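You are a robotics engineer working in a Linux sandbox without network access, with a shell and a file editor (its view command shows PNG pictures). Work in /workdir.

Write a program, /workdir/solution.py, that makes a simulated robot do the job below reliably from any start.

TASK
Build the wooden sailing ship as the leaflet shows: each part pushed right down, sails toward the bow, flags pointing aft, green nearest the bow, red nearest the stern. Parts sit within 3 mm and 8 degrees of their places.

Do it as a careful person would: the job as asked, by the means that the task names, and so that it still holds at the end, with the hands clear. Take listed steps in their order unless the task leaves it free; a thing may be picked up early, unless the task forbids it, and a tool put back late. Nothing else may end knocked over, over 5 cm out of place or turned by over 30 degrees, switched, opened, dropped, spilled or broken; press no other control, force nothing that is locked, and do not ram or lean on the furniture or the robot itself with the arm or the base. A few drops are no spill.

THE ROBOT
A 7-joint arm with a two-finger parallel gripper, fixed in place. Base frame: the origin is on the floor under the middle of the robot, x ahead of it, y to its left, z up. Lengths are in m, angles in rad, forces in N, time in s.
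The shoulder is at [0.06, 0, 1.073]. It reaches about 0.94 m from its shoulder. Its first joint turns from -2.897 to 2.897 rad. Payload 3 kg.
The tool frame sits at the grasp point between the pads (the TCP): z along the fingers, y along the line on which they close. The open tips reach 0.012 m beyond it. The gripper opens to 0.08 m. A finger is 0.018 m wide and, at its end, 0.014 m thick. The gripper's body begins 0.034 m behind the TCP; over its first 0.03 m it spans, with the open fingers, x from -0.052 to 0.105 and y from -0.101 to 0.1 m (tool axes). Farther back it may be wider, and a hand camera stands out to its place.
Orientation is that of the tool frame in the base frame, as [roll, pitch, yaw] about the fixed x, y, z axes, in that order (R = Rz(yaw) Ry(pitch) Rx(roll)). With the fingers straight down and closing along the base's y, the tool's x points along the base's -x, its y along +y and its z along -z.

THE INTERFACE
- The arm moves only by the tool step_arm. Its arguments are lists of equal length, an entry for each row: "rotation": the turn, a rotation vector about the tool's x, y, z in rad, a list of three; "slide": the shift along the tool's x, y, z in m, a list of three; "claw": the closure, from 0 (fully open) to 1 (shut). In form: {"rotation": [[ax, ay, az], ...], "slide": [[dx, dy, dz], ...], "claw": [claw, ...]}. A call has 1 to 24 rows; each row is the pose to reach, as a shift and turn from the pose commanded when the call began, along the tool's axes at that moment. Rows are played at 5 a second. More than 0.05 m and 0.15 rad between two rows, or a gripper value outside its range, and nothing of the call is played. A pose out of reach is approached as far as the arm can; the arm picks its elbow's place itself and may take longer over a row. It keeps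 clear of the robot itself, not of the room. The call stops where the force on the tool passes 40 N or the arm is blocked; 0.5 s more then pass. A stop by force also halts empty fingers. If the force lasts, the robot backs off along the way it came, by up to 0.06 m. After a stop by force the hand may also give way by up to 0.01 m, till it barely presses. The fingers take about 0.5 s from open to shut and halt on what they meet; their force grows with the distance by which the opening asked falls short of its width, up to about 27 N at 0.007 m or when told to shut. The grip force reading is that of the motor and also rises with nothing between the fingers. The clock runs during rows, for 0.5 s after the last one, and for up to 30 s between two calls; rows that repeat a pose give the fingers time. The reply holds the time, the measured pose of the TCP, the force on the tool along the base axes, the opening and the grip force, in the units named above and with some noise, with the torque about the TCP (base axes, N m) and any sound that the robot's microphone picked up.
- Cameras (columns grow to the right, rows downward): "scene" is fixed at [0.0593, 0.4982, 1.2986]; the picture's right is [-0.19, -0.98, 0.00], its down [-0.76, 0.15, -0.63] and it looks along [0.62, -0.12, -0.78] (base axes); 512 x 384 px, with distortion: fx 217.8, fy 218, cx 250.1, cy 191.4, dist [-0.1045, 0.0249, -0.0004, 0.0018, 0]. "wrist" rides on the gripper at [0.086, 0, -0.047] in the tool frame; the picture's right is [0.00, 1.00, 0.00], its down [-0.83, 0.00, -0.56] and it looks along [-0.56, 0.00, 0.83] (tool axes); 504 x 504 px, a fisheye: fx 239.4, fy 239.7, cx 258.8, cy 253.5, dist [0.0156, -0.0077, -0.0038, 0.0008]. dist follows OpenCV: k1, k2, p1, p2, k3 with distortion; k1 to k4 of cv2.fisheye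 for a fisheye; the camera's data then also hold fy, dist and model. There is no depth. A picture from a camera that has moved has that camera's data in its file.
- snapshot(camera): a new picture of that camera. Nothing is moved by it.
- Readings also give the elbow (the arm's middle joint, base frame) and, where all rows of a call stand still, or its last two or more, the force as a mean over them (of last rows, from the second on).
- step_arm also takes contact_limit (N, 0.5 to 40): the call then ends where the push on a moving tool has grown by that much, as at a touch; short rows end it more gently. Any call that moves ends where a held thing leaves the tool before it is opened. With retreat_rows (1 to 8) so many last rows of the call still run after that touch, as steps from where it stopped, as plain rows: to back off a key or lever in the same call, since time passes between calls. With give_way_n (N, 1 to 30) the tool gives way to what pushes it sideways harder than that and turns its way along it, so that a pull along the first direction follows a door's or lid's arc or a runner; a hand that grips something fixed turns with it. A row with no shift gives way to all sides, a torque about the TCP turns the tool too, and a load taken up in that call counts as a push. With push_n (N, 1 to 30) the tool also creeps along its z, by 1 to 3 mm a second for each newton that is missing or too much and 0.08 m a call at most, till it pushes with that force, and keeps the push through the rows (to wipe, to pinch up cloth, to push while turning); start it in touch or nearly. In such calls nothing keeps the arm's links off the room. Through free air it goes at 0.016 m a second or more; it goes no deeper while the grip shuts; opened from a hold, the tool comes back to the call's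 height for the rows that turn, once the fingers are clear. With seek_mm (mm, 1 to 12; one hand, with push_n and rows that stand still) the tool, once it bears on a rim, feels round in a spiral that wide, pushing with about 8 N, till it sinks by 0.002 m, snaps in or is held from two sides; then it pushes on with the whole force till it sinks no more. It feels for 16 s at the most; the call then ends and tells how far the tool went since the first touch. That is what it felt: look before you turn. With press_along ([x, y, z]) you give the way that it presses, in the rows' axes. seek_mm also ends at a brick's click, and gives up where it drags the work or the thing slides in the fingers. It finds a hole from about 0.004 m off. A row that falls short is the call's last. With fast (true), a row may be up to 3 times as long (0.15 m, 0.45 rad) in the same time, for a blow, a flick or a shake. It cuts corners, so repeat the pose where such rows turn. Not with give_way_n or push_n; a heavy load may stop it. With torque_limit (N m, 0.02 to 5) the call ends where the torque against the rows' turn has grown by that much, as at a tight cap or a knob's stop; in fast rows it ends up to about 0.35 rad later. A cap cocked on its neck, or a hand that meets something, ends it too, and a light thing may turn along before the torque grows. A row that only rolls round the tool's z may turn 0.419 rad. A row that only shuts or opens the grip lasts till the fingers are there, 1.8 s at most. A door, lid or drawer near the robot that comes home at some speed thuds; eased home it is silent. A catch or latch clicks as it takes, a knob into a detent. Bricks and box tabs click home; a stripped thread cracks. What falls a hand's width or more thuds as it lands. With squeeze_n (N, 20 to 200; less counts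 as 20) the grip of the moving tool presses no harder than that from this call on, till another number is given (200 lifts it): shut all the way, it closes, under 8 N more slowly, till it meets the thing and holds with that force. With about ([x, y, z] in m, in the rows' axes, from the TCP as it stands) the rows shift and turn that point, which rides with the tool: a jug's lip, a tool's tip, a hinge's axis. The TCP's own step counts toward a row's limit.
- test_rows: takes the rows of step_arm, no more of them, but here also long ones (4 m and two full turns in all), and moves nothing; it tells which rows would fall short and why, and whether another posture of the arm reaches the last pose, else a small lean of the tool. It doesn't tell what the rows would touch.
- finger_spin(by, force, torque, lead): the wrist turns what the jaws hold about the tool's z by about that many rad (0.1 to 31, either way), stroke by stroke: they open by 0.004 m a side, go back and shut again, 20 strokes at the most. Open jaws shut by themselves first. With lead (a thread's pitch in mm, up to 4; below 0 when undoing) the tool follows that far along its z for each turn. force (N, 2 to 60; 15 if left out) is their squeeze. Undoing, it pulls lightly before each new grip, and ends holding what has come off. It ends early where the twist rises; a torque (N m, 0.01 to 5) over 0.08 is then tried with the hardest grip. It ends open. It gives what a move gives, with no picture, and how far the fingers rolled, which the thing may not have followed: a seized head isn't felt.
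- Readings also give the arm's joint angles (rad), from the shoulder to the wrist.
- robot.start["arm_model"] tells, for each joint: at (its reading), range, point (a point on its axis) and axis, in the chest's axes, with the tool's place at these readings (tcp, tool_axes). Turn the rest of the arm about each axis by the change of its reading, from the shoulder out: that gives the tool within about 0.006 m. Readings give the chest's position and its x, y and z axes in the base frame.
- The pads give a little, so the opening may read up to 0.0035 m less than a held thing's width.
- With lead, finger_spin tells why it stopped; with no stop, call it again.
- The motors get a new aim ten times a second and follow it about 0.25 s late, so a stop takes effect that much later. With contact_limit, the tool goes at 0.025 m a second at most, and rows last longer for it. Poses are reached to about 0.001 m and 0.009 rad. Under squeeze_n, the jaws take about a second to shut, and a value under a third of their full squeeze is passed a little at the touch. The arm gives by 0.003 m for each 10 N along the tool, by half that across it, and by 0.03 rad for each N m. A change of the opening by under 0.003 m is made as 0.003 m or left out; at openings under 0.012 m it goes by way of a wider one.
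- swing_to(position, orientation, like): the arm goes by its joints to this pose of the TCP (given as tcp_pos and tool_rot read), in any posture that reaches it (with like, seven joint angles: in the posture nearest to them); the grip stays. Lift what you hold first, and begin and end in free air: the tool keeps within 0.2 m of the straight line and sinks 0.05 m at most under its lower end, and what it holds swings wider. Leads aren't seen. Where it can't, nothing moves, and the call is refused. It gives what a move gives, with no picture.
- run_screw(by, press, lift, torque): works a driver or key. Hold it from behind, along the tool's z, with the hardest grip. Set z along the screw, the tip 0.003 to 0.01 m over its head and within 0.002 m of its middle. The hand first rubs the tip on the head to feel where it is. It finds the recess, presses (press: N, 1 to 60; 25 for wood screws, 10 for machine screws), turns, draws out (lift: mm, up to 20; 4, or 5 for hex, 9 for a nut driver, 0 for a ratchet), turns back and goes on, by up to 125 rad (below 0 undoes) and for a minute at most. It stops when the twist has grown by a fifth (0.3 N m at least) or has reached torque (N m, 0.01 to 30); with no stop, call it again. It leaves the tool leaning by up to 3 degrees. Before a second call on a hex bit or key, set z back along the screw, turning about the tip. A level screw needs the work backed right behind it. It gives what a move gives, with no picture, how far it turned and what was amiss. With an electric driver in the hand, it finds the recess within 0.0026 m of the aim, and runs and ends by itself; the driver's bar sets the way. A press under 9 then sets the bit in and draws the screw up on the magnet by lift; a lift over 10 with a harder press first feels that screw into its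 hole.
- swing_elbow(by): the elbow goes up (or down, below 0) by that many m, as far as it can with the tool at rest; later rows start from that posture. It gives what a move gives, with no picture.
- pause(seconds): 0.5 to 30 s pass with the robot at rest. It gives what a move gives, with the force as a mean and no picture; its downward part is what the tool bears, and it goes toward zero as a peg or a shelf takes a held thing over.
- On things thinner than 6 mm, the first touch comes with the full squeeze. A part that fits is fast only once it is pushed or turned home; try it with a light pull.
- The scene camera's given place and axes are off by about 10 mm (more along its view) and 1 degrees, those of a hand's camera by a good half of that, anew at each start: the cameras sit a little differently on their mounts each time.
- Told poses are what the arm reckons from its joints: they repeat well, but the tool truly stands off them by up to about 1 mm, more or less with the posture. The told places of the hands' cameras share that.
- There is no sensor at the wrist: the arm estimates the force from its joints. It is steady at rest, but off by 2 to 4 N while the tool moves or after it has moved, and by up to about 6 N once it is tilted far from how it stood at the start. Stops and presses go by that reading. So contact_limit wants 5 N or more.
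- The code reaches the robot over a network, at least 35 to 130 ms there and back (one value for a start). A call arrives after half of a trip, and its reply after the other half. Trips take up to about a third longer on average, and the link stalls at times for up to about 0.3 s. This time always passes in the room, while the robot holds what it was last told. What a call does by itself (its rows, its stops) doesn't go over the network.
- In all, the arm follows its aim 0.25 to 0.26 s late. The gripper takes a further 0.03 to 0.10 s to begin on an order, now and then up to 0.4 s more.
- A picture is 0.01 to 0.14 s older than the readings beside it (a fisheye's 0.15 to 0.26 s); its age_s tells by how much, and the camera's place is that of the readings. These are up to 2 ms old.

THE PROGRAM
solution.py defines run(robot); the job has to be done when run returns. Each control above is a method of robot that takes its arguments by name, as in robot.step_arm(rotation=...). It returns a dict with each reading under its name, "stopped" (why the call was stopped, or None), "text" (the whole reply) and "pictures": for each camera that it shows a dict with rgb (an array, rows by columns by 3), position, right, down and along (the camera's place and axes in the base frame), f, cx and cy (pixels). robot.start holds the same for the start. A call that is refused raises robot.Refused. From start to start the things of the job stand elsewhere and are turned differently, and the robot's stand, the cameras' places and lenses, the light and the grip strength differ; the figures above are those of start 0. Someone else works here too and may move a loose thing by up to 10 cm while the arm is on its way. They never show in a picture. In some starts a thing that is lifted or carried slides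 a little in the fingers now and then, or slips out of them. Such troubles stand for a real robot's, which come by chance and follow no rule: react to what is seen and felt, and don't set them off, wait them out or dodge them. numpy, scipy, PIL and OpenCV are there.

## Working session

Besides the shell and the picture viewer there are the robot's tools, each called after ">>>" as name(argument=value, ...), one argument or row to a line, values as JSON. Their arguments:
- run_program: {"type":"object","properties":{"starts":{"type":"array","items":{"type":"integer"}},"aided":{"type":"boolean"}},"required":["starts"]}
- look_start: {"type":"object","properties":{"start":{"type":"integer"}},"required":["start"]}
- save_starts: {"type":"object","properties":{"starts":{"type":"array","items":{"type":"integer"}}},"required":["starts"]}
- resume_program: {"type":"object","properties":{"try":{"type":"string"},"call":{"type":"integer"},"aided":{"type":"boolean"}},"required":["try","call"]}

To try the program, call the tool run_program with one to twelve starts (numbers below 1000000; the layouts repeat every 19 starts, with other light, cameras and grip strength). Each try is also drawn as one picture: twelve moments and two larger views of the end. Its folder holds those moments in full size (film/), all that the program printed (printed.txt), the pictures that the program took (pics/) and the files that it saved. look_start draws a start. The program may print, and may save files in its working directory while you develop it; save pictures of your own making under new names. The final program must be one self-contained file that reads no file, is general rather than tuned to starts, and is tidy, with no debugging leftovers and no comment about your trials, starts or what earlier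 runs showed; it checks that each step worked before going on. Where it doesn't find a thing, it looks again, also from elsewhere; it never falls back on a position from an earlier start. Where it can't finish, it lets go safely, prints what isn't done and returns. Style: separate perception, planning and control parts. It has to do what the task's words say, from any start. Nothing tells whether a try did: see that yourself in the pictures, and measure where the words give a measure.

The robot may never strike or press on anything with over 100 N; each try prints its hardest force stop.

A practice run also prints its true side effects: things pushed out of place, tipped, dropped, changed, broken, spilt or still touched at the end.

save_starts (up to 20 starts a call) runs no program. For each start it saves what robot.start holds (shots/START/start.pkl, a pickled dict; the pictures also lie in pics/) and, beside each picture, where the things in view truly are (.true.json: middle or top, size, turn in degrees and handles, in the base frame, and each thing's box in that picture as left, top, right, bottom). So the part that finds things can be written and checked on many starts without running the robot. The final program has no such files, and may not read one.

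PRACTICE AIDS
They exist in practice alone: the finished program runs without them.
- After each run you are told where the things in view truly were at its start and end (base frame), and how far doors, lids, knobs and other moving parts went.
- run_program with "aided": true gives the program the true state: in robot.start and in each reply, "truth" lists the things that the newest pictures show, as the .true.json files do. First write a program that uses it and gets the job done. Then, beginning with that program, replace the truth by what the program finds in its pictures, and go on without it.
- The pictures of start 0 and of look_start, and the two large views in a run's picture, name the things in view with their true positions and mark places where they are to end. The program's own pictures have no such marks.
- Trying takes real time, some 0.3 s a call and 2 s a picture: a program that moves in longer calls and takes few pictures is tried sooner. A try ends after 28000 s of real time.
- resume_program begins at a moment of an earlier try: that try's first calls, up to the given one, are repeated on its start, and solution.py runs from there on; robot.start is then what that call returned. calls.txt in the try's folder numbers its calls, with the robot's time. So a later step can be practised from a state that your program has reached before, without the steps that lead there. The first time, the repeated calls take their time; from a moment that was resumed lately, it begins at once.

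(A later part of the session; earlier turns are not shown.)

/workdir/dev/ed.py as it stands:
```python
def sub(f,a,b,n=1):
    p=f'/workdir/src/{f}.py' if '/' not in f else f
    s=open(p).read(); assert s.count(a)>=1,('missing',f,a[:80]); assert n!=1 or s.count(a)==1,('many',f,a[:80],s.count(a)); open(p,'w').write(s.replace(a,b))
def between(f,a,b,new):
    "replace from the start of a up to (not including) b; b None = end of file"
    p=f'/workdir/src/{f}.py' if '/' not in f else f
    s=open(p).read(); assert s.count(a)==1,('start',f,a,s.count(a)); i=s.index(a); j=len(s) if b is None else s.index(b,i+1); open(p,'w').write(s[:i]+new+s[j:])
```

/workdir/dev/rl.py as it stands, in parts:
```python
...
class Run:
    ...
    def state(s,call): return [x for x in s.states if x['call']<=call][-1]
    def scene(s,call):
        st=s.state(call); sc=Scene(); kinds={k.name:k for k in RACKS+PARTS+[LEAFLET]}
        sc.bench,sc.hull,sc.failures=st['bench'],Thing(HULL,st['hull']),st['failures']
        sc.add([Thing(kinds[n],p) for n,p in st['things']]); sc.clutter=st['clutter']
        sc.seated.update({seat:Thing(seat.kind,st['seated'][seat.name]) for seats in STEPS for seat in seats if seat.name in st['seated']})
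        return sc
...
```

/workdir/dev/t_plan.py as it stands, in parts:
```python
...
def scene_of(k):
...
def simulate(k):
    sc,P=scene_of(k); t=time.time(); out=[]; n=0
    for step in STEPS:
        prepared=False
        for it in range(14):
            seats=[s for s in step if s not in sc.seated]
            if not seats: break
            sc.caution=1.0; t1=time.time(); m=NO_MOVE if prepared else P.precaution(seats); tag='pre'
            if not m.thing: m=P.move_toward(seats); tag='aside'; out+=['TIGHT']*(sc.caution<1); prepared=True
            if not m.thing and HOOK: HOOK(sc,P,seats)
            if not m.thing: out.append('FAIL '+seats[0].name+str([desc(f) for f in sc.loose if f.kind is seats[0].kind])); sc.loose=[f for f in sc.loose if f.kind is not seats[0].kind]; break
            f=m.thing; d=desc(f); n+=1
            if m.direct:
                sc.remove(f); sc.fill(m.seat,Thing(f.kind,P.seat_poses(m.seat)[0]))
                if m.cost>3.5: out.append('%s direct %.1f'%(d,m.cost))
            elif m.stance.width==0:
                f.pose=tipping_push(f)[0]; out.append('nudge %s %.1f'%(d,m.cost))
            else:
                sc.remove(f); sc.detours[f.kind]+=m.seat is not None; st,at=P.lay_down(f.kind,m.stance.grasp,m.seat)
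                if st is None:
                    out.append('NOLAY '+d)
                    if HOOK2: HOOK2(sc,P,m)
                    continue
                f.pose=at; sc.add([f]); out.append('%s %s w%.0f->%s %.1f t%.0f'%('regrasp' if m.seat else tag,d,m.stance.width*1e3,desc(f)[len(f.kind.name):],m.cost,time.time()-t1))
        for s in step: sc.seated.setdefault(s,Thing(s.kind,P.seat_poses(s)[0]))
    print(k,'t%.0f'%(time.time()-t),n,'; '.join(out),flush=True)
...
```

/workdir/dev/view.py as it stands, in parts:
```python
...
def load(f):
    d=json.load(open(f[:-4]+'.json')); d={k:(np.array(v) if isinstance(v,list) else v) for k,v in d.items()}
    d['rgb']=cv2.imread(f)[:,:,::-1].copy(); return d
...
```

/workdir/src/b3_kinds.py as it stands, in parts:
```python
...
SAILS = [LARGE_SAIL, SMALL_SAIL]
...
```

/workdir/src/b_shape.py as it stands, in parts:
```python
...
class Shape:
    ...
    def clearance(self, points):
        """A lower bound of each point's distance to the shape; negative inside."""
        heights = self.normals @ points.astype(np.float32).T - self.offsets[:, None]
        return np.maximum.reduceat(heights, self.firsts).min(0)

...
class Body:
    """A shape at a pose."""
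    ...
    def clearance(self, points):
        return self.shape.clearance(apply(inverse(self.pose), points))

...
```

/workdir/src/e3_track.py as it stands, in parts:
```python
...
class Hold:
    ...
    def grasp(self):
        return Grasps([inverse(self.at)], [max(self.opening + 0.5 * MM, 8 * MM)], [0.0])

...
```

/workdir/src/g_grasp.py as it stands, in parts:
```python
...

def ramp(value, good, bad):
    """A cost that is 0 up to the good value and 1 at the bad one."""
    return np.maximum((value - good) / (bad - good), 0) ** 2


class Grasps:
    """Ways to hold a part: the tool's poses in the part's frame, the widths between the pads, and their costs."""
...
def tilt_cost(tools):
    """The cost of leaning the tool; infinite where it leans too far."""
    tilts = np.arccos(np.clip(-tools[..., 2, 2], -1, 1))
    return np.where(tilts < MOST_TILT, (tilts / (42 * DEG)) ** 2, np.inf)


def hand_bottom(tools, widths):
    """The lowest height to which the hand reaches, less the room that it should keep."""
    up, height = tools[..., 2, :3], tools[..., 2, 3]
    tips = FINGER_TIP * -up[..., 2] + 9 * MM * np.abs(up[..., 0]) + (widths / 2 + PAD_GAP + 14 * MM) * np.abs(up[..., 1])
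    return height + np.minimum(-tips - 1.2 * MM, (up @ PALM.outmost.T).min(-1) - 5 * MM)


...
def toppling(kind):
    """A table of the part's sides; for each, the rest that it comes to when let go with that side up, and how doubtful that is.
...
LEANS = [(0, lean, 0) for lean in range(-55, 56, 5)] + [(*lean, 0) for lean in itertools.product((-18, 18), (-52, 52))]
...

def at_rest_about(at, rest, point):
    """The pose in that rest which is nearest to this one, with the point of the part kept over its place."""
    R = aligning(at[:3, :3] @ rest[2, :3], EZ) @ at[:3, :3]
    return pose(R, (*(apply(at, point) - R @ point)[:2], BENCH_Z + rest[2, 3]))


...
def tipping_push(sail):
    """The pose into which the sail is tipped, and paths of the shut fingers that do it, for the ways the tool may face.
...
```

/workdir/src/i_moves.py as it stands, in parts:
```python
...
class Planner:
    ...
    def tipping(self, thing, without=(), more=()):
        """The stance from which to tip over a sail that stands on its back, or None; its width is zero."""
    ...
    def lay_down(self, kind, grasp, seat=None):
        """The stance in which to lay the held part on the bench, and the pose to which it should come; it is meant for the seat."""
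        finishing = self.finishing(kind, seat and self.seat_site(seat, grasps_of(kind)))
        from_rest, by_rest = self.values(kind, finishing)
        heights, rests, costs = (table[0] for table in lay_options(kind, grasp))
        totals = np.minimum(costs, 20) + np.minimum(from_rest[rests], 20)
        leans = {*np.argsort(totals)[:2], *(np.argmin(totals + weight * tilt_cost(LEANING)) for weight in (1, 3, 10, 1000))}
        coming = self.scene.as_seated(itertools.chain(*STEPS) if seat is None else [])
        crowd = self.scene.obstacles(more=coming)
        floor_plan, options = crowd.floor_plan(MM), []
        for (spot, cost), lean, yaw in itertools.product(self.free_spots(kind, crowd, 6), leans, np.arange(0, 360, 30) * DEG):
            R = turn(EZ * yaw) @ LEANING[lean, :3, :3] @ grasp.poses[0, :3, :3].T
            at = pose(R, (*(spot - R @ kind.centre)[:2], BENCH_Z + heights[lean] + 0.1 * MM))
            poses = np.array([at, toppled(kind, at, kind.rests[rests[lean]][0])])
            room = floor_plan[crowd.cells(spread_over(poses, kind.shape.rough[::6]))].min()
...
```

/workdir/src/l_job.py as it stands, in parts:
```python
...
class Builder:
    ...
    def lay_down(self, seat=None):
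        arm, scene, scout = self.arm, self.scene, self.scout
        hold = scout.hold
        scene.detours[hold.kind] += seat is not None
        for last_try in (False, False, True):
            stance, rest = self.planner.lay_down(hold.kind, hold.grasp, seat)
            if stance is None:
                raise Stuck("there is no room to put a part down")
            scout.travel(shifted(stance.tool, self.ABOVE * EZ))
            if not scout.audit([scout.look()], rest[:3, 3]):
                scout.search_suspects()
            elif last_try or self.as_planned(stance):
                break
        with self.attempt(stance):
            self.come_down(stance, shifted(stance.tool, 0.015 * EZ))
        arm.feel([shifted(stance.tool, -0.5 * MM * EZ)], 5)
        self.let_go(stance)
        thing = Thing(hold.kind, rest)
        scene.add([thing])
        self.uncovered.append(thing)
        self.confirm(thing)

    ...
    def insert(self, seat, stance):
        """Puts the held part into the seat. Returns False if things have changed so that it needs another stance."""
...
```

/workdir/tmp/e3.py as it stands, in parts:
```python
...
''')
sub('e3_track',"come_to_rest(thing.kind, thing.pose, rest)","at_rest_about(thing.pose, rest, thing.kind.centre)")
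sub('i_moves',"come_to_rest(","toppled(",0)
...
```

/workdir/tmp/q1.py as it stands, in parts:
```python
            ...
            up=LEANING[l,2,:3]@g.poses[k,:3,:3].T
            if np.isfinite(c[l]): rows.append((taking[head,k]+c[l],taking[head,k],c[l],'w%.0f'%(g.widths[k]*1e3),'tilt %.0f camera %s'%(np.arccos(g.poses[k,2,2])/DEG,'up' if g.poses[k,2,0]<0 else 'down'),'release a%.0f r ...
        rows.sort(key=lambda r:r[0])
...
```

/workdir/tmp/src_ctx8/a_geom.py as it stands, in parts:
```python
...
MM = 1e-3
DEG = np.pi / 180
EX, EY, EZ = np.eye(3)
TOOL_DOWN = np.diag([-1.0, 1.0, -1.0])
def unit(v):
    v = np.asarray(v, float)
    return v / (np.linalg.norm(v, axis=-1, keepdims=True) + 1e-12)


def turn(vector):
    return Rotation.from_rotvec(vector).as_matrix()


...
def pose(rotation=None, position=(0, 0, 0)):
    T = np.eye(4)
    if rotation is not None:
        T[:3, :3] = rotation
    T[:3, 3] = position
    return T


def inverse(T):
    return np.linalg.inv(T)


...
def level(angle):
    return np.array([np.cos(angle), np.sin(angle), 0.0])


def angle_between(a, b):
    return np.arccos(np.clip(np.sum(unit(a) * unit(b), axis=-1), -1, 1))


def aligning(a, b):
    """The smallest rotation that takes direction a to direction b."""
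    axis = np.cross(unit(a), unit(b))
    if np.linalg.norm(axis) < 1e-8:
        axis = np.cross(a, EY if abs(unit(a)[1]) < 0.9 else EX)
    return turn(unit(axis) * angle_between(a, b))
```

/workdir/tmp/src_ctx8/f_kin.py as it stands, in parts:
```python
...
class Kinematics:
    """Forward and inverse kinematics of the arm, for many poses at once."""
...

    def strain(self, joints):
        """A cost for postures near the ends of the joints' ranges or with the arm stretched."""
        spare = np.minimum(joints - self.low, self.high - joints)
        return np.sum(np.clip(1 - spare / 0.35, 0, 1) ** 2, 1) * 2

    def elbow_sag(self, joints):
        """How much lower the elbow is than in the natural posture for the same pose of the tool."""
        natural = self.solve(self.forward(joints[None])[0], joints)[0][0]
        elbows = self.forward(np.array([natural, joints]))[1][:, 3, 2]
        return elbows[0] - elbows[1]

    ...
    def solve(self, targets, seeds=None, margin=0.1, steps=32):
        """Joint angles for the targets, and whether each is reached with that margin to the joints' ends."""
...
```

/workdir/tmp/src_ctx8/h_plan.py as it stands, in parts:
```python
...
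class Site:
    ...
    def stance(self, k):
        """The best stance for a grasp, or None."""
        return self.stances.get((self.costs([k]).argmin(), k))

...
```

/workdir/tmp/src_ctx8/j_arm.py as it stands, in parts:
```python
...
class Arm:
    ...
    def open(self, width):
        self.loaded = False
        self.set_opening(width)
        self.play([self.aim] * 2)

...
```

```bash
cd /workdir && awk '$1>=540' runs/021_start97/log.txt | cut -c1-190 | head -24; cat > tmp/q10.py <<'EOF'
import sys; sys.path.insert(0,'/workdir/dev')
from t_plan import *
sc,P=scene_of(16)
f=[f for f in sc.loose if f.kind in SAILS and f.pose[2,2]<0.3][0]
fallen,paths=tipping_push(f); B=Body(f.shape,fallen)
print([(o.kind.name,round(B.clearance(o.skin).min()*1e3)) for o in sc.things if o is not f and B.clearance(o.skin).min()<0.02])
print(P.tipping(f), P.tipping(f,sc.loose))
EOF
OMP_NUM_THREADS=1 python tmp/q10.py
```

```text
 541 c322 p119   again 0.75 [0.1 0.1 0.0|-0.0 0.1 0.0]
 544 c325 p120   again 0.73 [0.1 -0.0 -0.1|-0.0 0.0 0.2]
 546 c327 p121   pinch 0.38 open 3.1 3 [0.4 0.6 -1.0|-1.4 0.2 -1.6]
 549 c330 p122   held 0.78 askew [-0.4 0.2 -0.5|-1.8 -0.2 -1.3] T(-0 1 2) y2 t171/178
 565 c335 p123   SAYS out of reach, approached as far as the arm can: row 9 (row 9: the arm would meet the robot's body; short by 0.038 m and 0.14 rad)
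 567 c336 p123   lag [-6.9 -324.7 79.2|36.4 -0.1 -8.2]
 568 c337 p123 SHORT [-6.9 -324.7 79.1|36.4 -0.1 -8.2] [ 1.646  1.491 -1.276  2.74  -0.227 -0.187  1.253] [2.0, -0.9, -3.0]
 568 c337 p123   elbow [ 1.646  1.491 -1.276  2.74  -0.227 -0.187  1.253]
 573 c339 p123   SAYS out of reach, approached as far as the arm can: row 9 (row 9: the arm would meet the robot's body; short by 0.003 m and 0.017 rad)
 574 c340 p123   SAYS out of reach, approached as far as the arm can: row 1 (row 1: the arm would meet the robot's body; short by 0.044 m and 0.122 rad)
 575 c341 p123   lag [209.5 -504.6 -104.1|56.1 59.5 -33.8]
 576 c342 p123 SHORT [209.5 -504.6 -104.1|56.1 59.5 -33.8] [ 1.869  1.545 -0.684  3.032  1.066  0.628 -0.278] [0.3, 2.0, -2.8]
 576 c342 p123 TROUBLE the place is out of reach
 576 c342 p123 checkpoint cpu 218 mem 246/399
 580 c343 p123   SAYS out of reach, approached as far as the arm can: row 3 (row 3: the arm would meet the robot's body; short by 0.023 m and 0.105 rad)
 581 c344 p123   SAYS out of reach, approached as far as the arm can: row 2 (row 2: joint 2, 4 at its end (1 is at the shoulder); short by 0.018 m and 0.087 rad)
 581 c344 p123   lag [294.0 -337.4 -296.0|47.7 87.7 -16.7]
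 582 c345 p123 SHORT [293.9 -337.4 -295.8|47.7 87.7 -16.8] [ 2.367  1.726 -0.625  3.03   1.337  1.183 -0.648] [1.3, 0.2, -1.9]
 582 c345 p123   elbow [ 2.367  1.726 -0.625  3.03   1.337  1.183 -0.648]
 584 c347 p123   SAYS out of reach, approached as far as the arm can: row 1 (row 1: the arm would meet the robot's body; short by 0.007 m and 0.035 rad)
 585 c348 p123   SAYS out of reach, approached as far as the arm can: row 1 (row 1: joint 2, 4 at its end (1 is at the shoulder); short by 0.018 m and 0.14 rad)
 585 c349 p123   SAYS out of reach, approached as far as the arm can: row 1 (row 1: the arm would meet the robot's body; short by 0.018 m and 0.07 rad)
 585 c349 p123   lag [306.5 -337.7 -294.4|44.0 87.8 -18.0]
 587 c350 p123 SHORT [306.5 -337.9 -293.9|44.0 87.9 -17.9] [ 2.365  1.724 -0.574  3.032  1.429  1.178 -0.712] [-1.5, 2.6, -2.9]
[('rack of the small sails', 0), ('topmast', 20)]
None None
```

View /workdir/runs/021_start97/film.png

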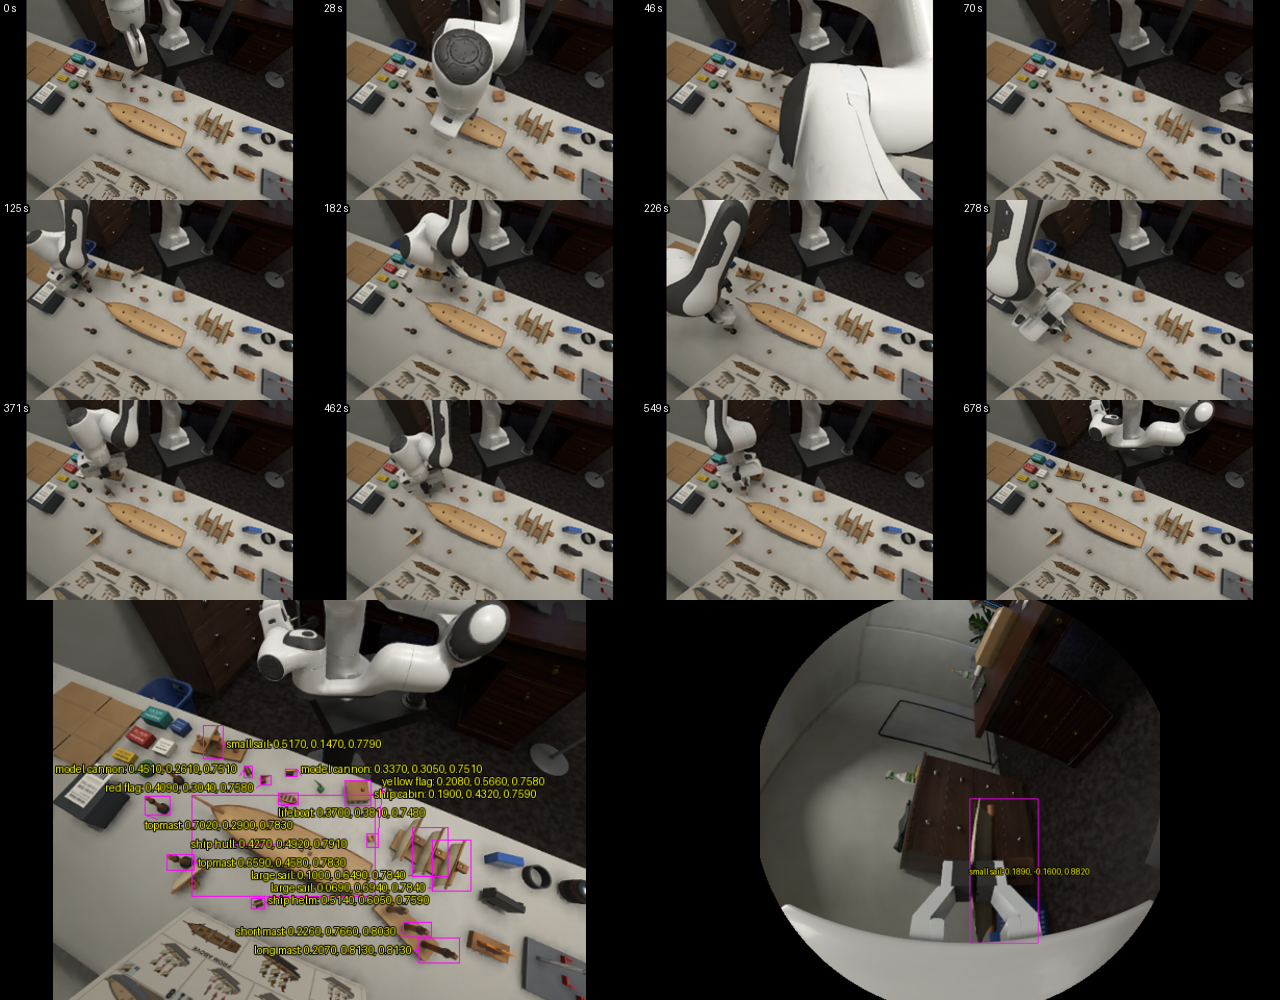

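```bash
cd /workdir && grep -c "SAYS out of reach" runs/01[5-9]_*/log.txt runs/02*/log.txt | grep -v ":0"; grep -h "SAYS" runs/01[5-9]_*/log.txt runs/02*/log.txt | sed 's/.*SAYS //; s/[0-9.]\+/N/g' | cut -c1-150 | sort | uniq -c | sort -rn | head; cat dev/dbg.py | sed -n 1,200p | grep -n "def sound" -A12; sed -n 334,336p runs/021_start97/calls.txt | cut -c1-400
```

```text
runs/021_start97/log.txt:40
     35 out of reach, approached as far as the arm can: row N (row N: the arm would meet the robot's body; short by N m and N rad)
      5 out of reach, approached as far as the arm can: row N (row N: joint N, N at its end (N is at the shoulder); short by N m and N rad)
      5 heard: thud
20:def sound(reply):
21-    DEV["clock"] = reply.get("time_s", DEV["clock"])
22-    for line in reply["text"].split("\n"):
23-        if any(w in line for w in ("sound", "heard", "short", "thud", "click")):
24-            log("  SAYS", line[:200])
25-
26-
27-def keep(arm, reply):
28-    DEV["truth"] = reply.get("truth") or []
29-    DEV["pics"].append(dict(call=DEV["calls"], tool=arm.tool, opening=arm.opening, truth=DEV["truth"], joints=arm.joints))
30-
31-
32-def off_truth(thing):
334 562.0 s snapshot
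335 565.0 s step_arm
336 567.2 s step_arm
```

```bash
cd /workdir && grep -rl "test_rows" runs/*/calls.txt dev tmp 2>/dev/null | head; grep -h -A3 "test_rows" runs/*/printed.txt 2>/dev/null | head; cat dev/dbg.py | sed -n 1,19p; cat dev/dbg.py | sed -n 45,120p
```

```text
import resource, os, pickle, time, traceback
np.set_printoptions(suppress=True, linewidth=200)
DEV = dict(calls=0, pics=[], truth=[], states=[], clock=0.0, file=open("log.txt", "w"))


def show(T):
    return "[%s|%s]" % (" ".join("%.1f" % x for x in T[:3, 3] * 1e3), " ".join("%.1f" % x for x in turn_vector(T[:3, :3]) / DEG))


def log(*words):
    print("%4.0f c%d p%d" % (DEV["clock"], DEV["calls"], len(DEV["pics"])), *words, file=DEV["file"], flush=True)


def desc(f):
    a, r = np.degrees(np.arctan2(-f.pose[2, 0], f.pose[2, 2])), np.degrees(np.arcsin(np.clip(f.pose[2, 1], -1, 1)))
    return f.kind.name + ("" if abs(a) + abs(r) < 8 else " a%d r%d" % (a, r)) + "@%.0f,%.0f" % tuple(f.middle[:2] * 1e3)



    def __getattr__(self, name):
        def call(**kw):
            reply = getattr(self.robot, name)(**kw)
            DEV["calls"] += 1
            return reply
        return call


def checkpoint(b):
    sc = b.scene
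    if sc.hull is None:
        return
    pack = lambda things: [(t.kind.name, t.pose) for t in things]
    DEV["states"].append(dict(call=DEV["calls"], bench=sc.bench, hull=sc.hull.pose, things=pack(sc.fixtures + sc.loose), clutter=sc.clutter, failures=list(sc.failures),
                              seated={s.name: t.pose for s, t in sc.seated.items()}, mount_error=View.mount_error, mount=b.arm.mount, aim=b.arm.aim, closure=b.arm.closure,
                              suspects=list(b.scout.suspects), holding=bool(b.scout.hold)))
    pickle.dump(dict(states=DEV["states"], pics=DEV["pics"], start=DEV["start"]), open("state.pkl", "wb"))
    DEV.setdefault("t0", os.path.getmtime("state.pkl"))
    if os.path.getmtime("state.pkl") - DEV["t0"] > 60 * LIMIT and not DEV.get("over"):
        DEV["over"] = True
        raise Stuck("the practice time is over")


import fcntl


def gated(function):
    def call(*a, **k):
        while True:
            for n in range(3):
                f = open("/tmp/gate%d" % n, "w")
                try:
                    fcntl.flock(f, fcntl.LOCK_EX | fcntl.LOCK_NB)
                except OSError:
                    f.close()
                    continue
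                try:
                    return function(*a, **k)
                finally:
                    f.close()
            import select
            select.select([], [], [], 2)
    return call


Scout.discover = gated(Scout.discover)


def resume(b):
    if RESUME is None:
        return False
    s, sc = RESUME["state"], b.scene
    kinds = {k.name: k for k in RACKS + PARTS + [LEAFLET]}
    sc.bench, sc.hull, sc.failures = s["bench"], Thing(HULL, s["hull"]), s["failures"]
    sc.add([Thing(kinds[n], p) for n, p in s["things"]])
    sc.clutter = s["clutter"]
    sc.seated.update({seat: Thing(seat.kind, s["seated"][seat.name]) for seats in STEPS for seat in seats if seat.name in s["seated"]})
    sc.ever_filled.update(sc.seated)
    View.mount_error, b.arm.mount, b.arm.aim, b.arm.closure, b.scout.suspects = s["mount_error"], s["mount"], s["aim"], s["closure"], s["suspects"]
    return True


real_run = run


def run(robot):
    robot = Counted(robot)
    if RESUME is not None:
        robot.start = {**RESUME["start"], **{k: v for k, v in robot.start.items() if k != "pictures"}, "arm_model": RESUME["start"]["arm_model"]}
        DEV["calls"] = RESUME["state"]["call"]
    DEV["start"] = {k: v for k, v in robot.start.items() if k != "pictures"}
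    DEV["start"]["pictures"] = {"wrist": {k: v for k, v in robot.start["pictures"]["wrist"].items() if k != "rgb"}}
    log(os.getcwd(), os.cpu_count(), os.path.exists("/workdir/src"))
    try:
```

```bash
cd /workdir && cat dev/rl.py | head -40; cat > tmp/q11.py <<'EOF'
import sys; sys.path.insert(0,'/workdir/dev')
from common import *
d=pickle.load(open('/workdir/runs/021_start97/state.pkl','rb'))
np.set_printoptions(precision=3,suppress=True,linewidth=160)
for p in d['pics'][121:126]: print(p['call'],p['tool'][:3,3],'z',p['tool'][:3,2],'x',p['tool'][:3,0],p['joints'])
print(np.array(d['start']['arm_model']['range']).T)
EOF
python tmp/q11.py; sed -n 330,338p runs/021_start97/calls.txt
```

```text
from common import *
import os
def rdir(run,start=None): return glob.glob(f'/workdir/runs/{run:03d}_start{"*" if start is None else start}')[0]
class Run:
    def __init__(s,run,start=None):
        s.dir=rdir(run,start); s.d=pickle.load(open(s.dir+'/state.pkl','rb'))
        s.files=sorted(glob.glob(f'{s.dir}/pics/*_wrist.png'),key=lambda f:int(f.split('/')[-1].split('_')[0]))
        s.files=s.files[len(s.files)-max(len(s.files)-1,0):]
        s.states=s.d['states']; View.mount_error=s.states[0]['mount_error']
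    def v(s,p):
        "p as in the log (1-based: the picture just taken)"
        m=s.d['pics'][p-1]; v=View(vw.load(s.files[p-1]),m['tool'],m['opening']); v.truth=m['truth']; v.meta=m; return v
    def state(s,call): return [x for x in s.states if x['call']<=call][-1]
    def scene(s,call):
        st=s.state(call); sc=Scene(); kinds={k.name:k for k in RACKS+PARTS+[LEAFLET]}
        sc.bench,sc.hull,sc.failures=st['bench'],Thing(HULL,st['hull']),st['failures']
        sc.add([Thing(kinds[n],p) for n,p in st['things']]); sc.clutter=st['clutter']
        sc.seated.update({seat:Thing(seat.kind,st['seated'][seat.name]) for seats in STEPS for seat in seats if seat.name in st['seated']})
        return sc
SEATS={s.name:s for seats in STEPS for s in seats}
330 [0.528 0.265 0.822] z [ 0.042  0.592 -0.805] x [0.068 0.802 0.594] [0.382 0.4   0.075 2.288 1.375 0.522 0.846]
334 [0.509 0.25  0.846] z [ 0.773 -0.272 -0.573] x [-0.621 -0.136 -0.772] [ 1.998  1.101 -1.194  2.574 -0.147 -0.131  1.328]
351 [ 0.227 -0.194  0.856] z [-0.246 -0.902 -0.356] x [-0.899  0.076  0.43 ] [ 2.365  1.724 -0.574  3.032  1.429  1.178 -0.712]
366 [0.51  0.248 0.846] z [ 0.776 -0.274 -0.567] x [-0.615 -0.135 -0.777] [ 1.995  1.121 -1.044  2.539  0.616 -0.124  0.695]
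381 [ 0.182 -0.152  0.889] z [-0.441 -0.886 -0.142] x [-0.866  0.379  0.326] [ 2.457  1.588 -0.742  3.032  0.962  1.415 -0.295]
[[-2.862 -1.728 -2.862  0.105 -2.862 -0.576 -3.648]
 [ 2.862  1.728  2.862  3.037  2.862  3.124  2.077]]
330 549.3 s snapshot
331 552.9 s step_arm
332 557.5 s step_arm
333 561.9 s step_arm
334 562.0 s snapshot
335 565.0 s step_arm
336 567.2 s step_arm
337 568.4 s step_arm
338 569.4 s swing_elbow
```

```bash
cd /workdir && cat > tmp/q12.py <<'EOF'
import sys; sys.path.insert(0,'/workdir/dev')
from common import *
np.set_printoptions(precision=2,suppress=True,linewidth=160)
rows=[]
for f in sorted(glob.glob('/workdir/runs/01[89]_*/state.pkl')+glob.glob('/workdir/runs/02*/state.pkl')):
    d=pickle.load(open(f,'rb')); kin=Kinematics(d['start'])
    T=np.array([p['tool'] for p in d['pics']]); J=np.array([p['joints'] for p in d['pics']])
    q,ok=kin.solve(T); st=kin.strain(q)
    for n in range(len(T)): rows.append((f[14:27],d['pics'][n]['call'],J[n],q[n],ok[n],st[n],T[n]))
J=np.array([r[2] for r in rows]); Q=np.array([r[3] for r in rows])
print(len(J),'real |q3| pct',np.percentile(abs(J[:,2]),[50,90,99,99.9]),'mine',np.percentile(abs(Q[:,2]),[50,90,99,99.9]))
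print('real q6 pct',np.percentile(J[:,5],[0.1,1,5]),'mine',np.percentile(Q[:,5],[0.1,1,5]))
last=None
for r in rows:
    if (abs(r[2][2])>0.75 or r[3][5]<-0.1) and (last is None or last[0]!=r[0] or r[1]-last[1]>30):
        last=r; T=r[6]; print(r[0],r[1],r[2],r[3],r[4],'%.1f'%r[5],'r %.2f out %.0f'%(np.hypot(T[0,3]-.06,T[1,3]),np.degrees(np.arctan2(T[:2,2]@unit(T[:2,3]-(.06,0)),-T[2,2]))))
EOF
OMP_NUM_THREADS=1 python tmp/q12.py
```

```text
5971 real |q3| pct [0.2  0.51 0.81 1.2 ] mine [0.   0.05 0.6  1.3 ]
real q6 pct [-0.39 -0.11  0.19] mine [-0.46 -0.15  0.19]
018_start40/s 169 [ 0.78  0.52  0.08  2.52 -0.04 -0.15 -0.14] [ 0.78  0.52  0.1   2.51  0.05 -0.15 -0.22] True 0.0 r 0.49 out 15
018_start45/s 552 [ 2.29  0.41 -1.44  2.72 -1.15  0.04  2.09] [ 2.32  0.45 -1.45  2.75 -1.01  0.    1.98] True 1.1 r 0.42 out 22
018_start45/s 1001 [ 1.28  0.65 -0.88  2.35 -1.43 -0.25  2.07] [ 1.24  0.55 -0.7   2.54 -0.46 -0.21  1.13] True 0.0 r 0.50 out 21
018_start45/s 1039 [ 0.77  0.6  -0.03  2.35  0.15 -0.12 -0.04] [ 0.76  0.6  -0.06  2.35 -0.04 -0.11  0.12] True 0.0 r 0.55 out 18
018_start45/s 1075 [ 0.87  0.61  0.11  2.33  0.32 -0.11 -0.41] [ 0.85  0.61  0.08  2.34  0.06 -0.11 -0.18] True 0.0 r 0.55 out 18
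018_start46/s 144 [ 0.74  0.42  0.11  2.55 -0.63 -0.14 -2.93] [ 0.75  0.41  0.18  2.58 -0.27 -0.15 -3.23] True 0.0 r 0.48 out 17
018_start46/s 258 [ 1.68  0.23 -0.99  2.83  0.4   0.04  2.06] [ 1.79  0.29 -1.02  2.8   0.78  0.09  1.78] True 0.2 r 0.39 out 10
018_start46/s 302 [ 0.93  0.13  0.06  2.69  2.06 -0.02 -2.05] [-0.32  0.28  1.23  2.94  0.83 -0.31 -0.96] True 1.1 r 0.36 out 18
018_start46/s 876 [ 1.02  0.41 -0.28  2.45 -1.62  0.    1.98] [ 1.44  0.44 -0.54  2.67 -0.29 -0.19  0.86] True 0.0 r 0.45 out 16
018_start48/s 22 [ 0.26  0.71  0.76  1.64 -0.55  1.03 -2.74] [ 0.88  0.55  0.    1.66 -0.    0.94 -3.06] True 0.0 r 0.68 out -1
018_start48/s 826 [-0.93  0.37  1.07  2.95 -0.5  -0.35 -3.66] [-0.28  0.24  0.34  2.85 -1.04 -0.48 -3.12] True 1.5 r 0.39 out 28
018_start48/s 897 [-0.34  0.41  0.77  2.37  0.35  0.34 -1.52] [ 0.42  0.3   0.04  2.32  0.86  0.49 -1.88] True 0.0 r 0.54 out 12
018_start48/s 934 [ 0.27  0.64  0.85  2.16 -0.77  0.69 -1.  ] [ 1.15  0.41  0.    2.21  0.01  0.53 -1.52] True 0.0 r 0.55 out -1
018_start48/s 979 [ 0.71  0.6   0.12  2.34  0.33 -0.1  -0.45] [ 0.69  0.6   0.09  2.35  0.06 -0.11 -0.22] True 0.0 r 0.55 out 18
018_start50/s 238 [ 0.33  0.38 -0.05  2.6  -0.36 -0.11 -2.85] [ 0.34  0.38  0.01  2.62  0.   -0.12 -3.14] True 0.0 r 0.47 out 15
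018_start50/s 506 [ 0.65  0.68  0.31  2.26 -0.6  -0.12 -3.24] [ 0.65  0.68  0.31  2.26 -0.59 -0.12 -3.25] True 0.0 r 0.57 out 21
018_start50/s 795 [ 1.88  0.7  -0.75  2.06  0.78  0.53 -0.26] [ 1.12  0.51 -0.02  2.11 -0.16  0.39  0.37] True 0.0 r 0.61 out 8
018_start53/s 73 [ 0.79  0.37  0.36  2.65 -0.58 -0.13 -3.23] [ 0.79  0.37  0.35  2.65 -0.62 -0.13 -3.2 ] True 0.0 r 0.45 out 16
018_start53/s 299 [ 0.22  0.52  0.13  2.5  -0.65 -0.12 -3.06] [ 0.23  0.52  0.16  2.53 -0.43 -0.13 -3.24] True 0.0 r 0.48 out 14
018_start53/s 493 [ 0.93  0.38 -0.3   2.46 -1.28 -0.07 -1.04] [ 1.15  0.37 -0.35  2.62 -0.18 -0.16 -1.97] True 0.0 r 0.48 out 19
018_start53/s 1597 [ 2.21  0.88 -0.83  1.88  0.66  0.8   1.57] [ 1.75  0.65 -0.34  1.92  0.07  0.67  1.93] True 0.7 r 0.61 out -3
018_start58/s 18 [ 0.49  0.63  0.79  1.75 -0.67  1.09 -0.81] [ 1.17  0.47 -0.01  1.79 -0.18  0.95 -1.09] True 0.0 r 0.64 out -3
018_start58/s 67 [ 0.98 -0.04 -0.96  2.53 -0.07  0.64 -0.47] [ 0.02 -0.03 -0.    2.54 -0.01  0.63 -0.51] True 0.0 r 0.46 out 0
018_start58/s 512 [ 0.79 -0.04 -0.77  2.54 -0.05  0.63 -0.48] [ 0.03 -0.03  0.    2.54  0.    0.62 -0.52] True 0.0 r 0.45 out 0
018_start58/s 545 [0.15 0.05 0.92 2.57 0.08 0.89 0.22] [1.07 0.03 0.   2.57 0.13 0.89 0.18] True 0.0 r 0.37 out -20
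018_start62/s 1087 [ 0.92  0.42  0.34  2.65  0.35 -0.24 -0.53] [ 1.    0.41  0.2   2.67  0.04 -0.24 -0.26] True 0.0 r 0.46 out 18
018_start62/s 1125 [ 0.09  0.56  0.79  2.47 -2.11  0.46  2.08] [ 1.58  0.52 -0.44  2.69  0.06 -0.44  0.49] True 0.8 r 0.46 out 26
019_start47/s 69 [ 0.84  0.71  0.94  2.07 -1.12  0.87 -2.73] [ 1.76  0.43 -0.03  2.15 -0.41  0.52 -3.14] True 0.0 r 0.58 out 5
019_start55/s 77 [ 0.08  0.52  0.12  2.54 -0.46 -0.14 -3.2 ] [ 0.08  0.51  0.13  2.54 -0.41 -0.15 -3.24] True 0.0 r 0.47 out 14
019_start59/s 133 [ 1.32 -0.51 -0.83  2.96 -0.64  0.64  0.43] [-0.2  -0.65  1.08  2.94  0.88  0.77 -0.61] True 1.0 r 0.31 out -0
019_start59/s 226 [ 0.15  0.49  0.76  2.37 -0.92  0.37 -2.52] [ 1.02  0.33  0.    2.44  0.01  0.2  -3.19] True 0.0 r 0.52 out 10
019_start81/s 20 [ 0.21  0.37  0.81  2.13 -0.48  0.78 -1.81] [ 1.01  0.25 -0.    2.15 -0.1   0.71 -2.06] True 0.0 r 0.57 out 2
020_start66/s 22 [ 0.31  0.8   0.76  1.49 -0.59  1.11 -2.72] [ 0.89  0.64  0.    1.51  0.    1.   -3.03] True 0.0 r 0.71 out -1
020_start74/s 69 [ 0.27  0.3   0.25  2.41  2.18  0.03 -2.39] [-0.35  0.4   0.72  2.74  0.17 -0.34 -0.62] True 0.3 r 0.46 out 26
020_start74/s 157 [ 1.59  0.33 -0.79  2.44  0.63  0.77  0.28] [0.76 0.22 0.01 2.47 0.3  0.66 0.52] True 0.0 r 0.43 out -11
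020_start74/s 217 [ 0.81  1.   -0.81  1.45  0.61  1.24 -0.64] [ 0.21  0.79 -0.    1.48 -0.09  1.12 -0.27] True 0.0 r 0.66 out -14
020_start74/s 300 [-0.21  0.39  0.91  2.64 -0.75  0.14 -3.34] [-0.17  0.37  0.89  2.65 -0.66  0.12 -3.41] True 0.2 r 0.45 out 12
020_start74/s 344 [-0.18  0.86  1.08  2.02 -0.81  1.35 -2.81] [ 0.79  0.45  0.02  2.08 -0.13  1.07 -3.29] True 0.0 r 0.49 out -26
020_start74/s 375 [-0.12  0.35  0.84  2.66 -0.65  0.1  -3.4 ] [-0.12  0.35  0.84  2.66 -0.65  0.1  -3.4 ] True 0.2 r 0.44 out 12
020_start77/s 192 [ 1.32  0.37 -0.81  2.33  0.84  0.74  0.9 ] [0.48 0.25 0.02 2.36 0.48 0.59 1.14] True 0.0 r 0.50 out 0
020_start77/s 230 [ 1.22  0.58 -0.77  2.03  0.89  0.89  0.93] [0.47 0.42 0.02 2.08 0.41 0.69 1.22] True 0.0 r 0.58 out 0
020_start78/s 128 [ 0.78  0.38  0.28  2.61  0.3  -0.32 -0.35] [ 0.94  0.37  0.06  2.62 -0.01 -0.31 -0.06] True 0.1 r 0.50 out 27
020_start78/s 206 [ 2.32  0.47 -1.06  2.54 -0.42  0.16  1.59] [ 1.92  0.3  -0.72  2.47 -0.96  0.3   1.98] True 1.0 r 0.50 out 17
020_start78/s 367 [ 0.85  0.38  0.2   2.61  0.23 -0.31 -0.25] [ 0.97  0.37  0.04  2.61 -0.01 -0.31 -0.03] True 0.1 r 0.50 out 27
020_start88/s 344 [-0.05  0.54  0.85  2.45  0.49  0.24 -1.86] [ 0.8   0.37  0.06  2.37  1.15  0.52 -2.3 ] True 0.0 r 0.50 out 12
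021_start100/ 22 [ 0.22  0.45  0.83  2.03 -0.43  0.86 -2.63] [ 1.01  0.31  0.    2.05  0.01  0.8  -2.93] True 0.0 r 0.59 out -1
021_start110/ 22 [ 0.09  0.43  0.8   2.05 -0.4   0.84 -2.81] [ 0.85  0.3   0.    2.07  0.01  0.78 -3.08] True 0.0 r 0.59 out -0
021_start110/ 70 [ 1.12  0.63  0.3   2.08 -0.7  -0.18 -2.91] [ 1.11  0.63  0.35  2.12 -0.41 -0.19 -3.19] True 0.0 r 0.67 out 37
021_start110/ 138 [-0.55 -0.35  1.04  2.79  0.55  0.61 -0.38] [ 0.4  -0.2  -0.    2.82 -0.    0.53  0.01] True 0.3 r 0.37 out -0
021_start110/ 330 [-0.04  0.19  0.77  2.42 -0.06  0.93  0.31] [0.73 0.14 0.   2.42 0.11 0.94 0.18] True 0.0 r 0.42 out -20
021_start110/ 381 [-0.32  0.43  0.79  2.31  0.18  0.98  0.68] [0.46 0.31 0.01 2.29 0.5  1.07 0.44] True 0.0 r 0.44 out -23
021_start85/s 68 [ 1.09  0.92  0.84  1.56 -0.76  1.03 -1.96] [ 1.75  0.69 -0.    1.61 -0.    0.85 -2.37] True 0.0 r 0.69 out -0
021_start96/s 290 [-0.62  0.52  0.9   2.46 -0.07 -0.04 -3.65] [-0.67  0.56  0.87  2.43 -0.55 -0.01 -3.26] True 0.0 r 0.56 out 26
021_start96/s 389 [-0.11  0.53  0.75  2.14  0.45  0.6  -1.86] [ 0.58  0.4   0.03  2.09  0.89  0.79 -2.12] True 0.0 r 0.58 out 9
021_start97/s 110 [ 1.97  1.13 -1.23  2.5  -0.35 -0.22  2.09] [ 1.94  1.07 -1.07  2.5   0.35 -0.22  1.47] True 0.0 r 0.54 out 46
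021_start97/s 192 [ 1.45  0.62 -0.91  2.23  0.83  0.67  0.98] [ 0.5   0.38 -0.    2.28 -0.    0.47  1.54] True 0.0 r 0.53 out 1
021_start97/s 334 [ 2.    1.1  -1.19  2.57 -0.15 -0.13  1.33] [-0.63  1.05  1.3   2.49 -2.23  1.6   1.98] True 1.0 r 0.51 out 43
021_start97/s 366 [ 2.    1.12 -1.04  2.54  0.62 -0.12  0.69] [-0.64  1.06  1.3   2.5  -2.24  1.61  1.98] True 1.0 r 0.51 out 44
```

```bash
cd /workdir && export OMP_NUM_THREADS=1; cat > tmp/e5.py <<'EOF'
import sys; sys.path.insert(0,'/workdir/dev')
from ed import *
R='''def ramp(value, good, bad):
    """A cost that is 0 up to the good value and 1 at the bad one."""
    return np.maximum((value - good) / (bad - good), 0) ** 2


'''
sub('g_grasp',R,'')
sub('a_geom','def aligning(a, b):',R+'def aligning(a, b):')
between('f_kin','    def strain(self','    def elbow_sag','''    def strain(self, joints):
        """A cost for postures near the ends of the joints' ranges, with the arm stretched or with the elbow far out to the side."""
        spare = np.minimum(joints - self.low, self.high - joints)
        return 2 * (ramp(spare.clip(0), 0.35, 0).sum(1) + ramp(np.abs(joints[:, 2] * np.sin(joints[:, 1])), 0.25, 0.6))

''')
between('g_grasp','LEANS = ','def at_rest_about','''LEANS = [EY * lean for lean in range(-55, 56, 5)] + [55 * level(angle * DEG) for angle in range(0, 360, 10) if angle % 180 != 90]
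LEANING = np.array([pose(turn(lean * DEG) @ TOOL_DOWN) for lean in LEANS])


def lay_options(kind, grasps):
    """For each grasp and each lean of the tool: the part's height over the bench when it is let go, its rest and the cost."""
    ups = np.einsum("lk,gjk->lgj", LEANING[:, 2, :3], grasps.poses[:, :3, :3])
    touching = np.array([-(up @ kind.shape.outmost.T).min(1) for up in ups])
    heights = np.maximum(touching, -np.sum(ups * grasps.poses[:, :3, 3], 2) - hand_bottom(LEANING[:, None], grasps.widths))
    table, outcomes, doubts = toppling(kind)
    nearest = table.query(ups)[1]
    rests, rest_rows = outcomes[nearest], np.array([T[2] for T, _ in kind.rests])
    fall = heights + ups @ kind.centre - (rest_rows @ (*kind.centre, 1))[rests]
    on_belly = (rest_rows[:, 0] < -0.1) & (kind in SAILS)
    shaky = np.minimum(ramp(np.array([margin for _, margin in kind.rests]), 10 * DEG, 5 * DEG), 1) + 20 * on_belly
    costs = (tilt_cost(LEANING[:, None]) + fall / (10 * MM) + ramp(fall, 0.015, 0.025) + angle_between(ups, rest_rows[rests, :3])
             + 6 * doubts[nearest] + shaky[rests])
    return heights.T, rests.T, np.where(fall < 0.035, costs, np.inf).T


''')
sub('e3_track','''        return Grasps([inverse(self.at)], [max(self.opening + 0.5 * MM, 8 * MM)], [0.0])''','''        """The grasp to let go from; the fingers open wide from a thin flap, which has to fall clear of them."""
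        return Grasps([inverse(self.at)], [self.opening + 0.5 * MM if self.opening > 6 * MM else 0.036], [0.0])''')
sub('i_moves','''        totals = np.minimum(costs, 20) + np.minimum(from_rest[rests], 20)
''','''        totals = np.minimum(costs, 30) + np.minimum(from_rest[rests], 20) * (1 + self.scene.detours[kind] / 4)
''')
sub('l_job',"scene.detours[hold.kind] += seat is not None","scene.detours[hold.kind] += 1")
sub('/workdir/dev/t_plan.py',"sc.detours[f.kind]+=m.seat is not None; st,at=P.lay_down(f.kind,m.stance.grasp,m.seat)","sc.detours[f.kind]+=1; g=m.stance.grasp; st,at=P.lay_down(f.kind,Grasps(g.poses,[0.036],[0]) if f.kind in SAILS and g.widths[0]<0.017 else g,m.seat)")
EOF
python tmp/e5.py; sed -i "s/'lean',LEANS\[l\]/'lean',LEANS[l].round()/" tmp/q1.py; python tmp/q1.py | grep -v "^cab\|^life\|^helm\|^cann\|mast\|flag" | awk '/^ to/{n=0} {n++; if(n<=4||/sail/)print}' | grep -A3 "to a-90\|to a-77\|to a-51\|to a-43\|sail"
```

```text
large sail 1552 a-90/r24:2 a-90/r-24:2 a-180/r2:21 a180/r-2:21 a-51/r0:33 a-90/r0:7 a152/r0:10 a109/r0:22 8
small sail 1812 a-90/r-33:8 a-77/r-34:1 a-90/r33:8 a-77/r34:1 a75/r-76:1 a75/r76:1 a-43/r0:35 a-90/r0:12 a180/r-0:33 a112/r0:6 10
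large sail centre [4.8 0.  2.5]
 to a-90 r24
  7.2 2.3 5.0 w8 tilt 54 camera up release a-98 r39 lean [ 52. -19.   0.] [ 18.   51.8 -30.9]
  7.2 2.3 5.0 w8 tilt 54 camera up release a-98 r39 lean [ 52. -19.   0.] [ 18.   56.  -31.5]
  7.2 2.3 5.0 w8 tilt 54 camera up release a-98 r39 lean [ 52. -19.   0.] [ 18.   56.2 -29.2]
 to a-90 r-24
  7.7 2.0 5.7 w8 tilt 45 camera up release a-99 r-44 lean [-48. -28.   0.] [ 18.  -52.6 -32. ]
  7.8 2.0 5.7 w8 tilt 45 camera up release a-99 r-44 lean [-48. -28.   0.] [ 18. -48. -33.]
  7.8 2.0 5.7 w8 tilt 45 camera down release a-99 r-44 lean [48. 27.  0.] [ 18.  -57.5 -34.1]
--
 to a-51 r0
 to a-90 r0
 to a152 r0
  22.3 1.0 21.3 w18 tilt 18 camera up release a147 r0 lean [ -0. -15.  -0.] [-9.9  0.  -4.1]
  22.4 1.1 21.3 w18 tilt 18 camera down release a147 r0 lean [ 0. 15.  0.] [-5.7  0.  -4.1]
--
small sail centre [2.9 0.  4.2]
 to a-90 r-33
  5.0 1.9 3.1 w8 tilt 45 camera up release a-99 r-44 lean [-48. -28.   0.] [ 18.  -36.2 -23.1]
  5.0 1.9 3.1 w8 tilt 45 camera up release a-99 r-44 lean [-48. -28.   0.] [ 18.  -39.  -20.2]
  5.0 1.5 3.6 w8 tilt 36 camera down release a-104 r-50 lean [42. 35.  0.] [ 18.  -35.1 -22.3]
 to a-77 r-34
  9.4 1.9 7.5 w8 tilt 45 camera up release a-64 r-72 lean [-19. -52.   0.] [ 18.  -36.2 -23.1]
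  9.4 1.9 7.5 w8 tilt 45 camera up release a-64 r-72 lean [-19. -52.   0.] [ 18.  -31.6 -24.1]
  9.4 1.9 7.5 w8 tilt 45 camera up release a-64 r-72 lean [-19. -52.   0.] [ 18.  -41.1 -25.2]
 to a-90 r33
  4.9 1.9 3.1 w8 tilt 45 camera up release a-99 r44 lean [ 48. -28.   0.] [ 18.   36.2 -23.1]
  5.0 1.9 3.1 w8 tilt 45 camera up release a-99 r44 lean [ 48. -28.   0.] [ 18.   39.  -20.2]
  5.0 1.9 3.1 w8 tilt 45 camera up release a-99 r44 lean [ 48. -28.   0.] [ 18.   31.6 -24.1]
 to a-77 r34
  8.3 2.4 5.9 w8 tilt 54 camera up release a-72 r56 lean [ 35. -42.   0.] [ 18.   35.4 -22. ]
  8.3 2.4 5.9 w8 tilt 54 camera up release a-72 r56 lean [ 35. -42.   0.] [ 18.   39.6 -22.6]
  8.3 2.4 5.9 w8 tilt 54 camera up release a-72 r56 lean [ 35. -42.   0.] [ 18.   39.8 -20.3]
--
 to a-43 r0
 to a-90 r0
  13.0 1.5 11.5 w18 tilt 18 camera down release a-112 r0 lean [ 0. 50.  0.] [-2.9  0.  -5.3]
  18.2 2.1 16.1 w18 tilt 18 camera up release a-112 r0 lean [ -0. -50.  -0.] [-0.6  0.  -5.9]
 to a112 r0
```

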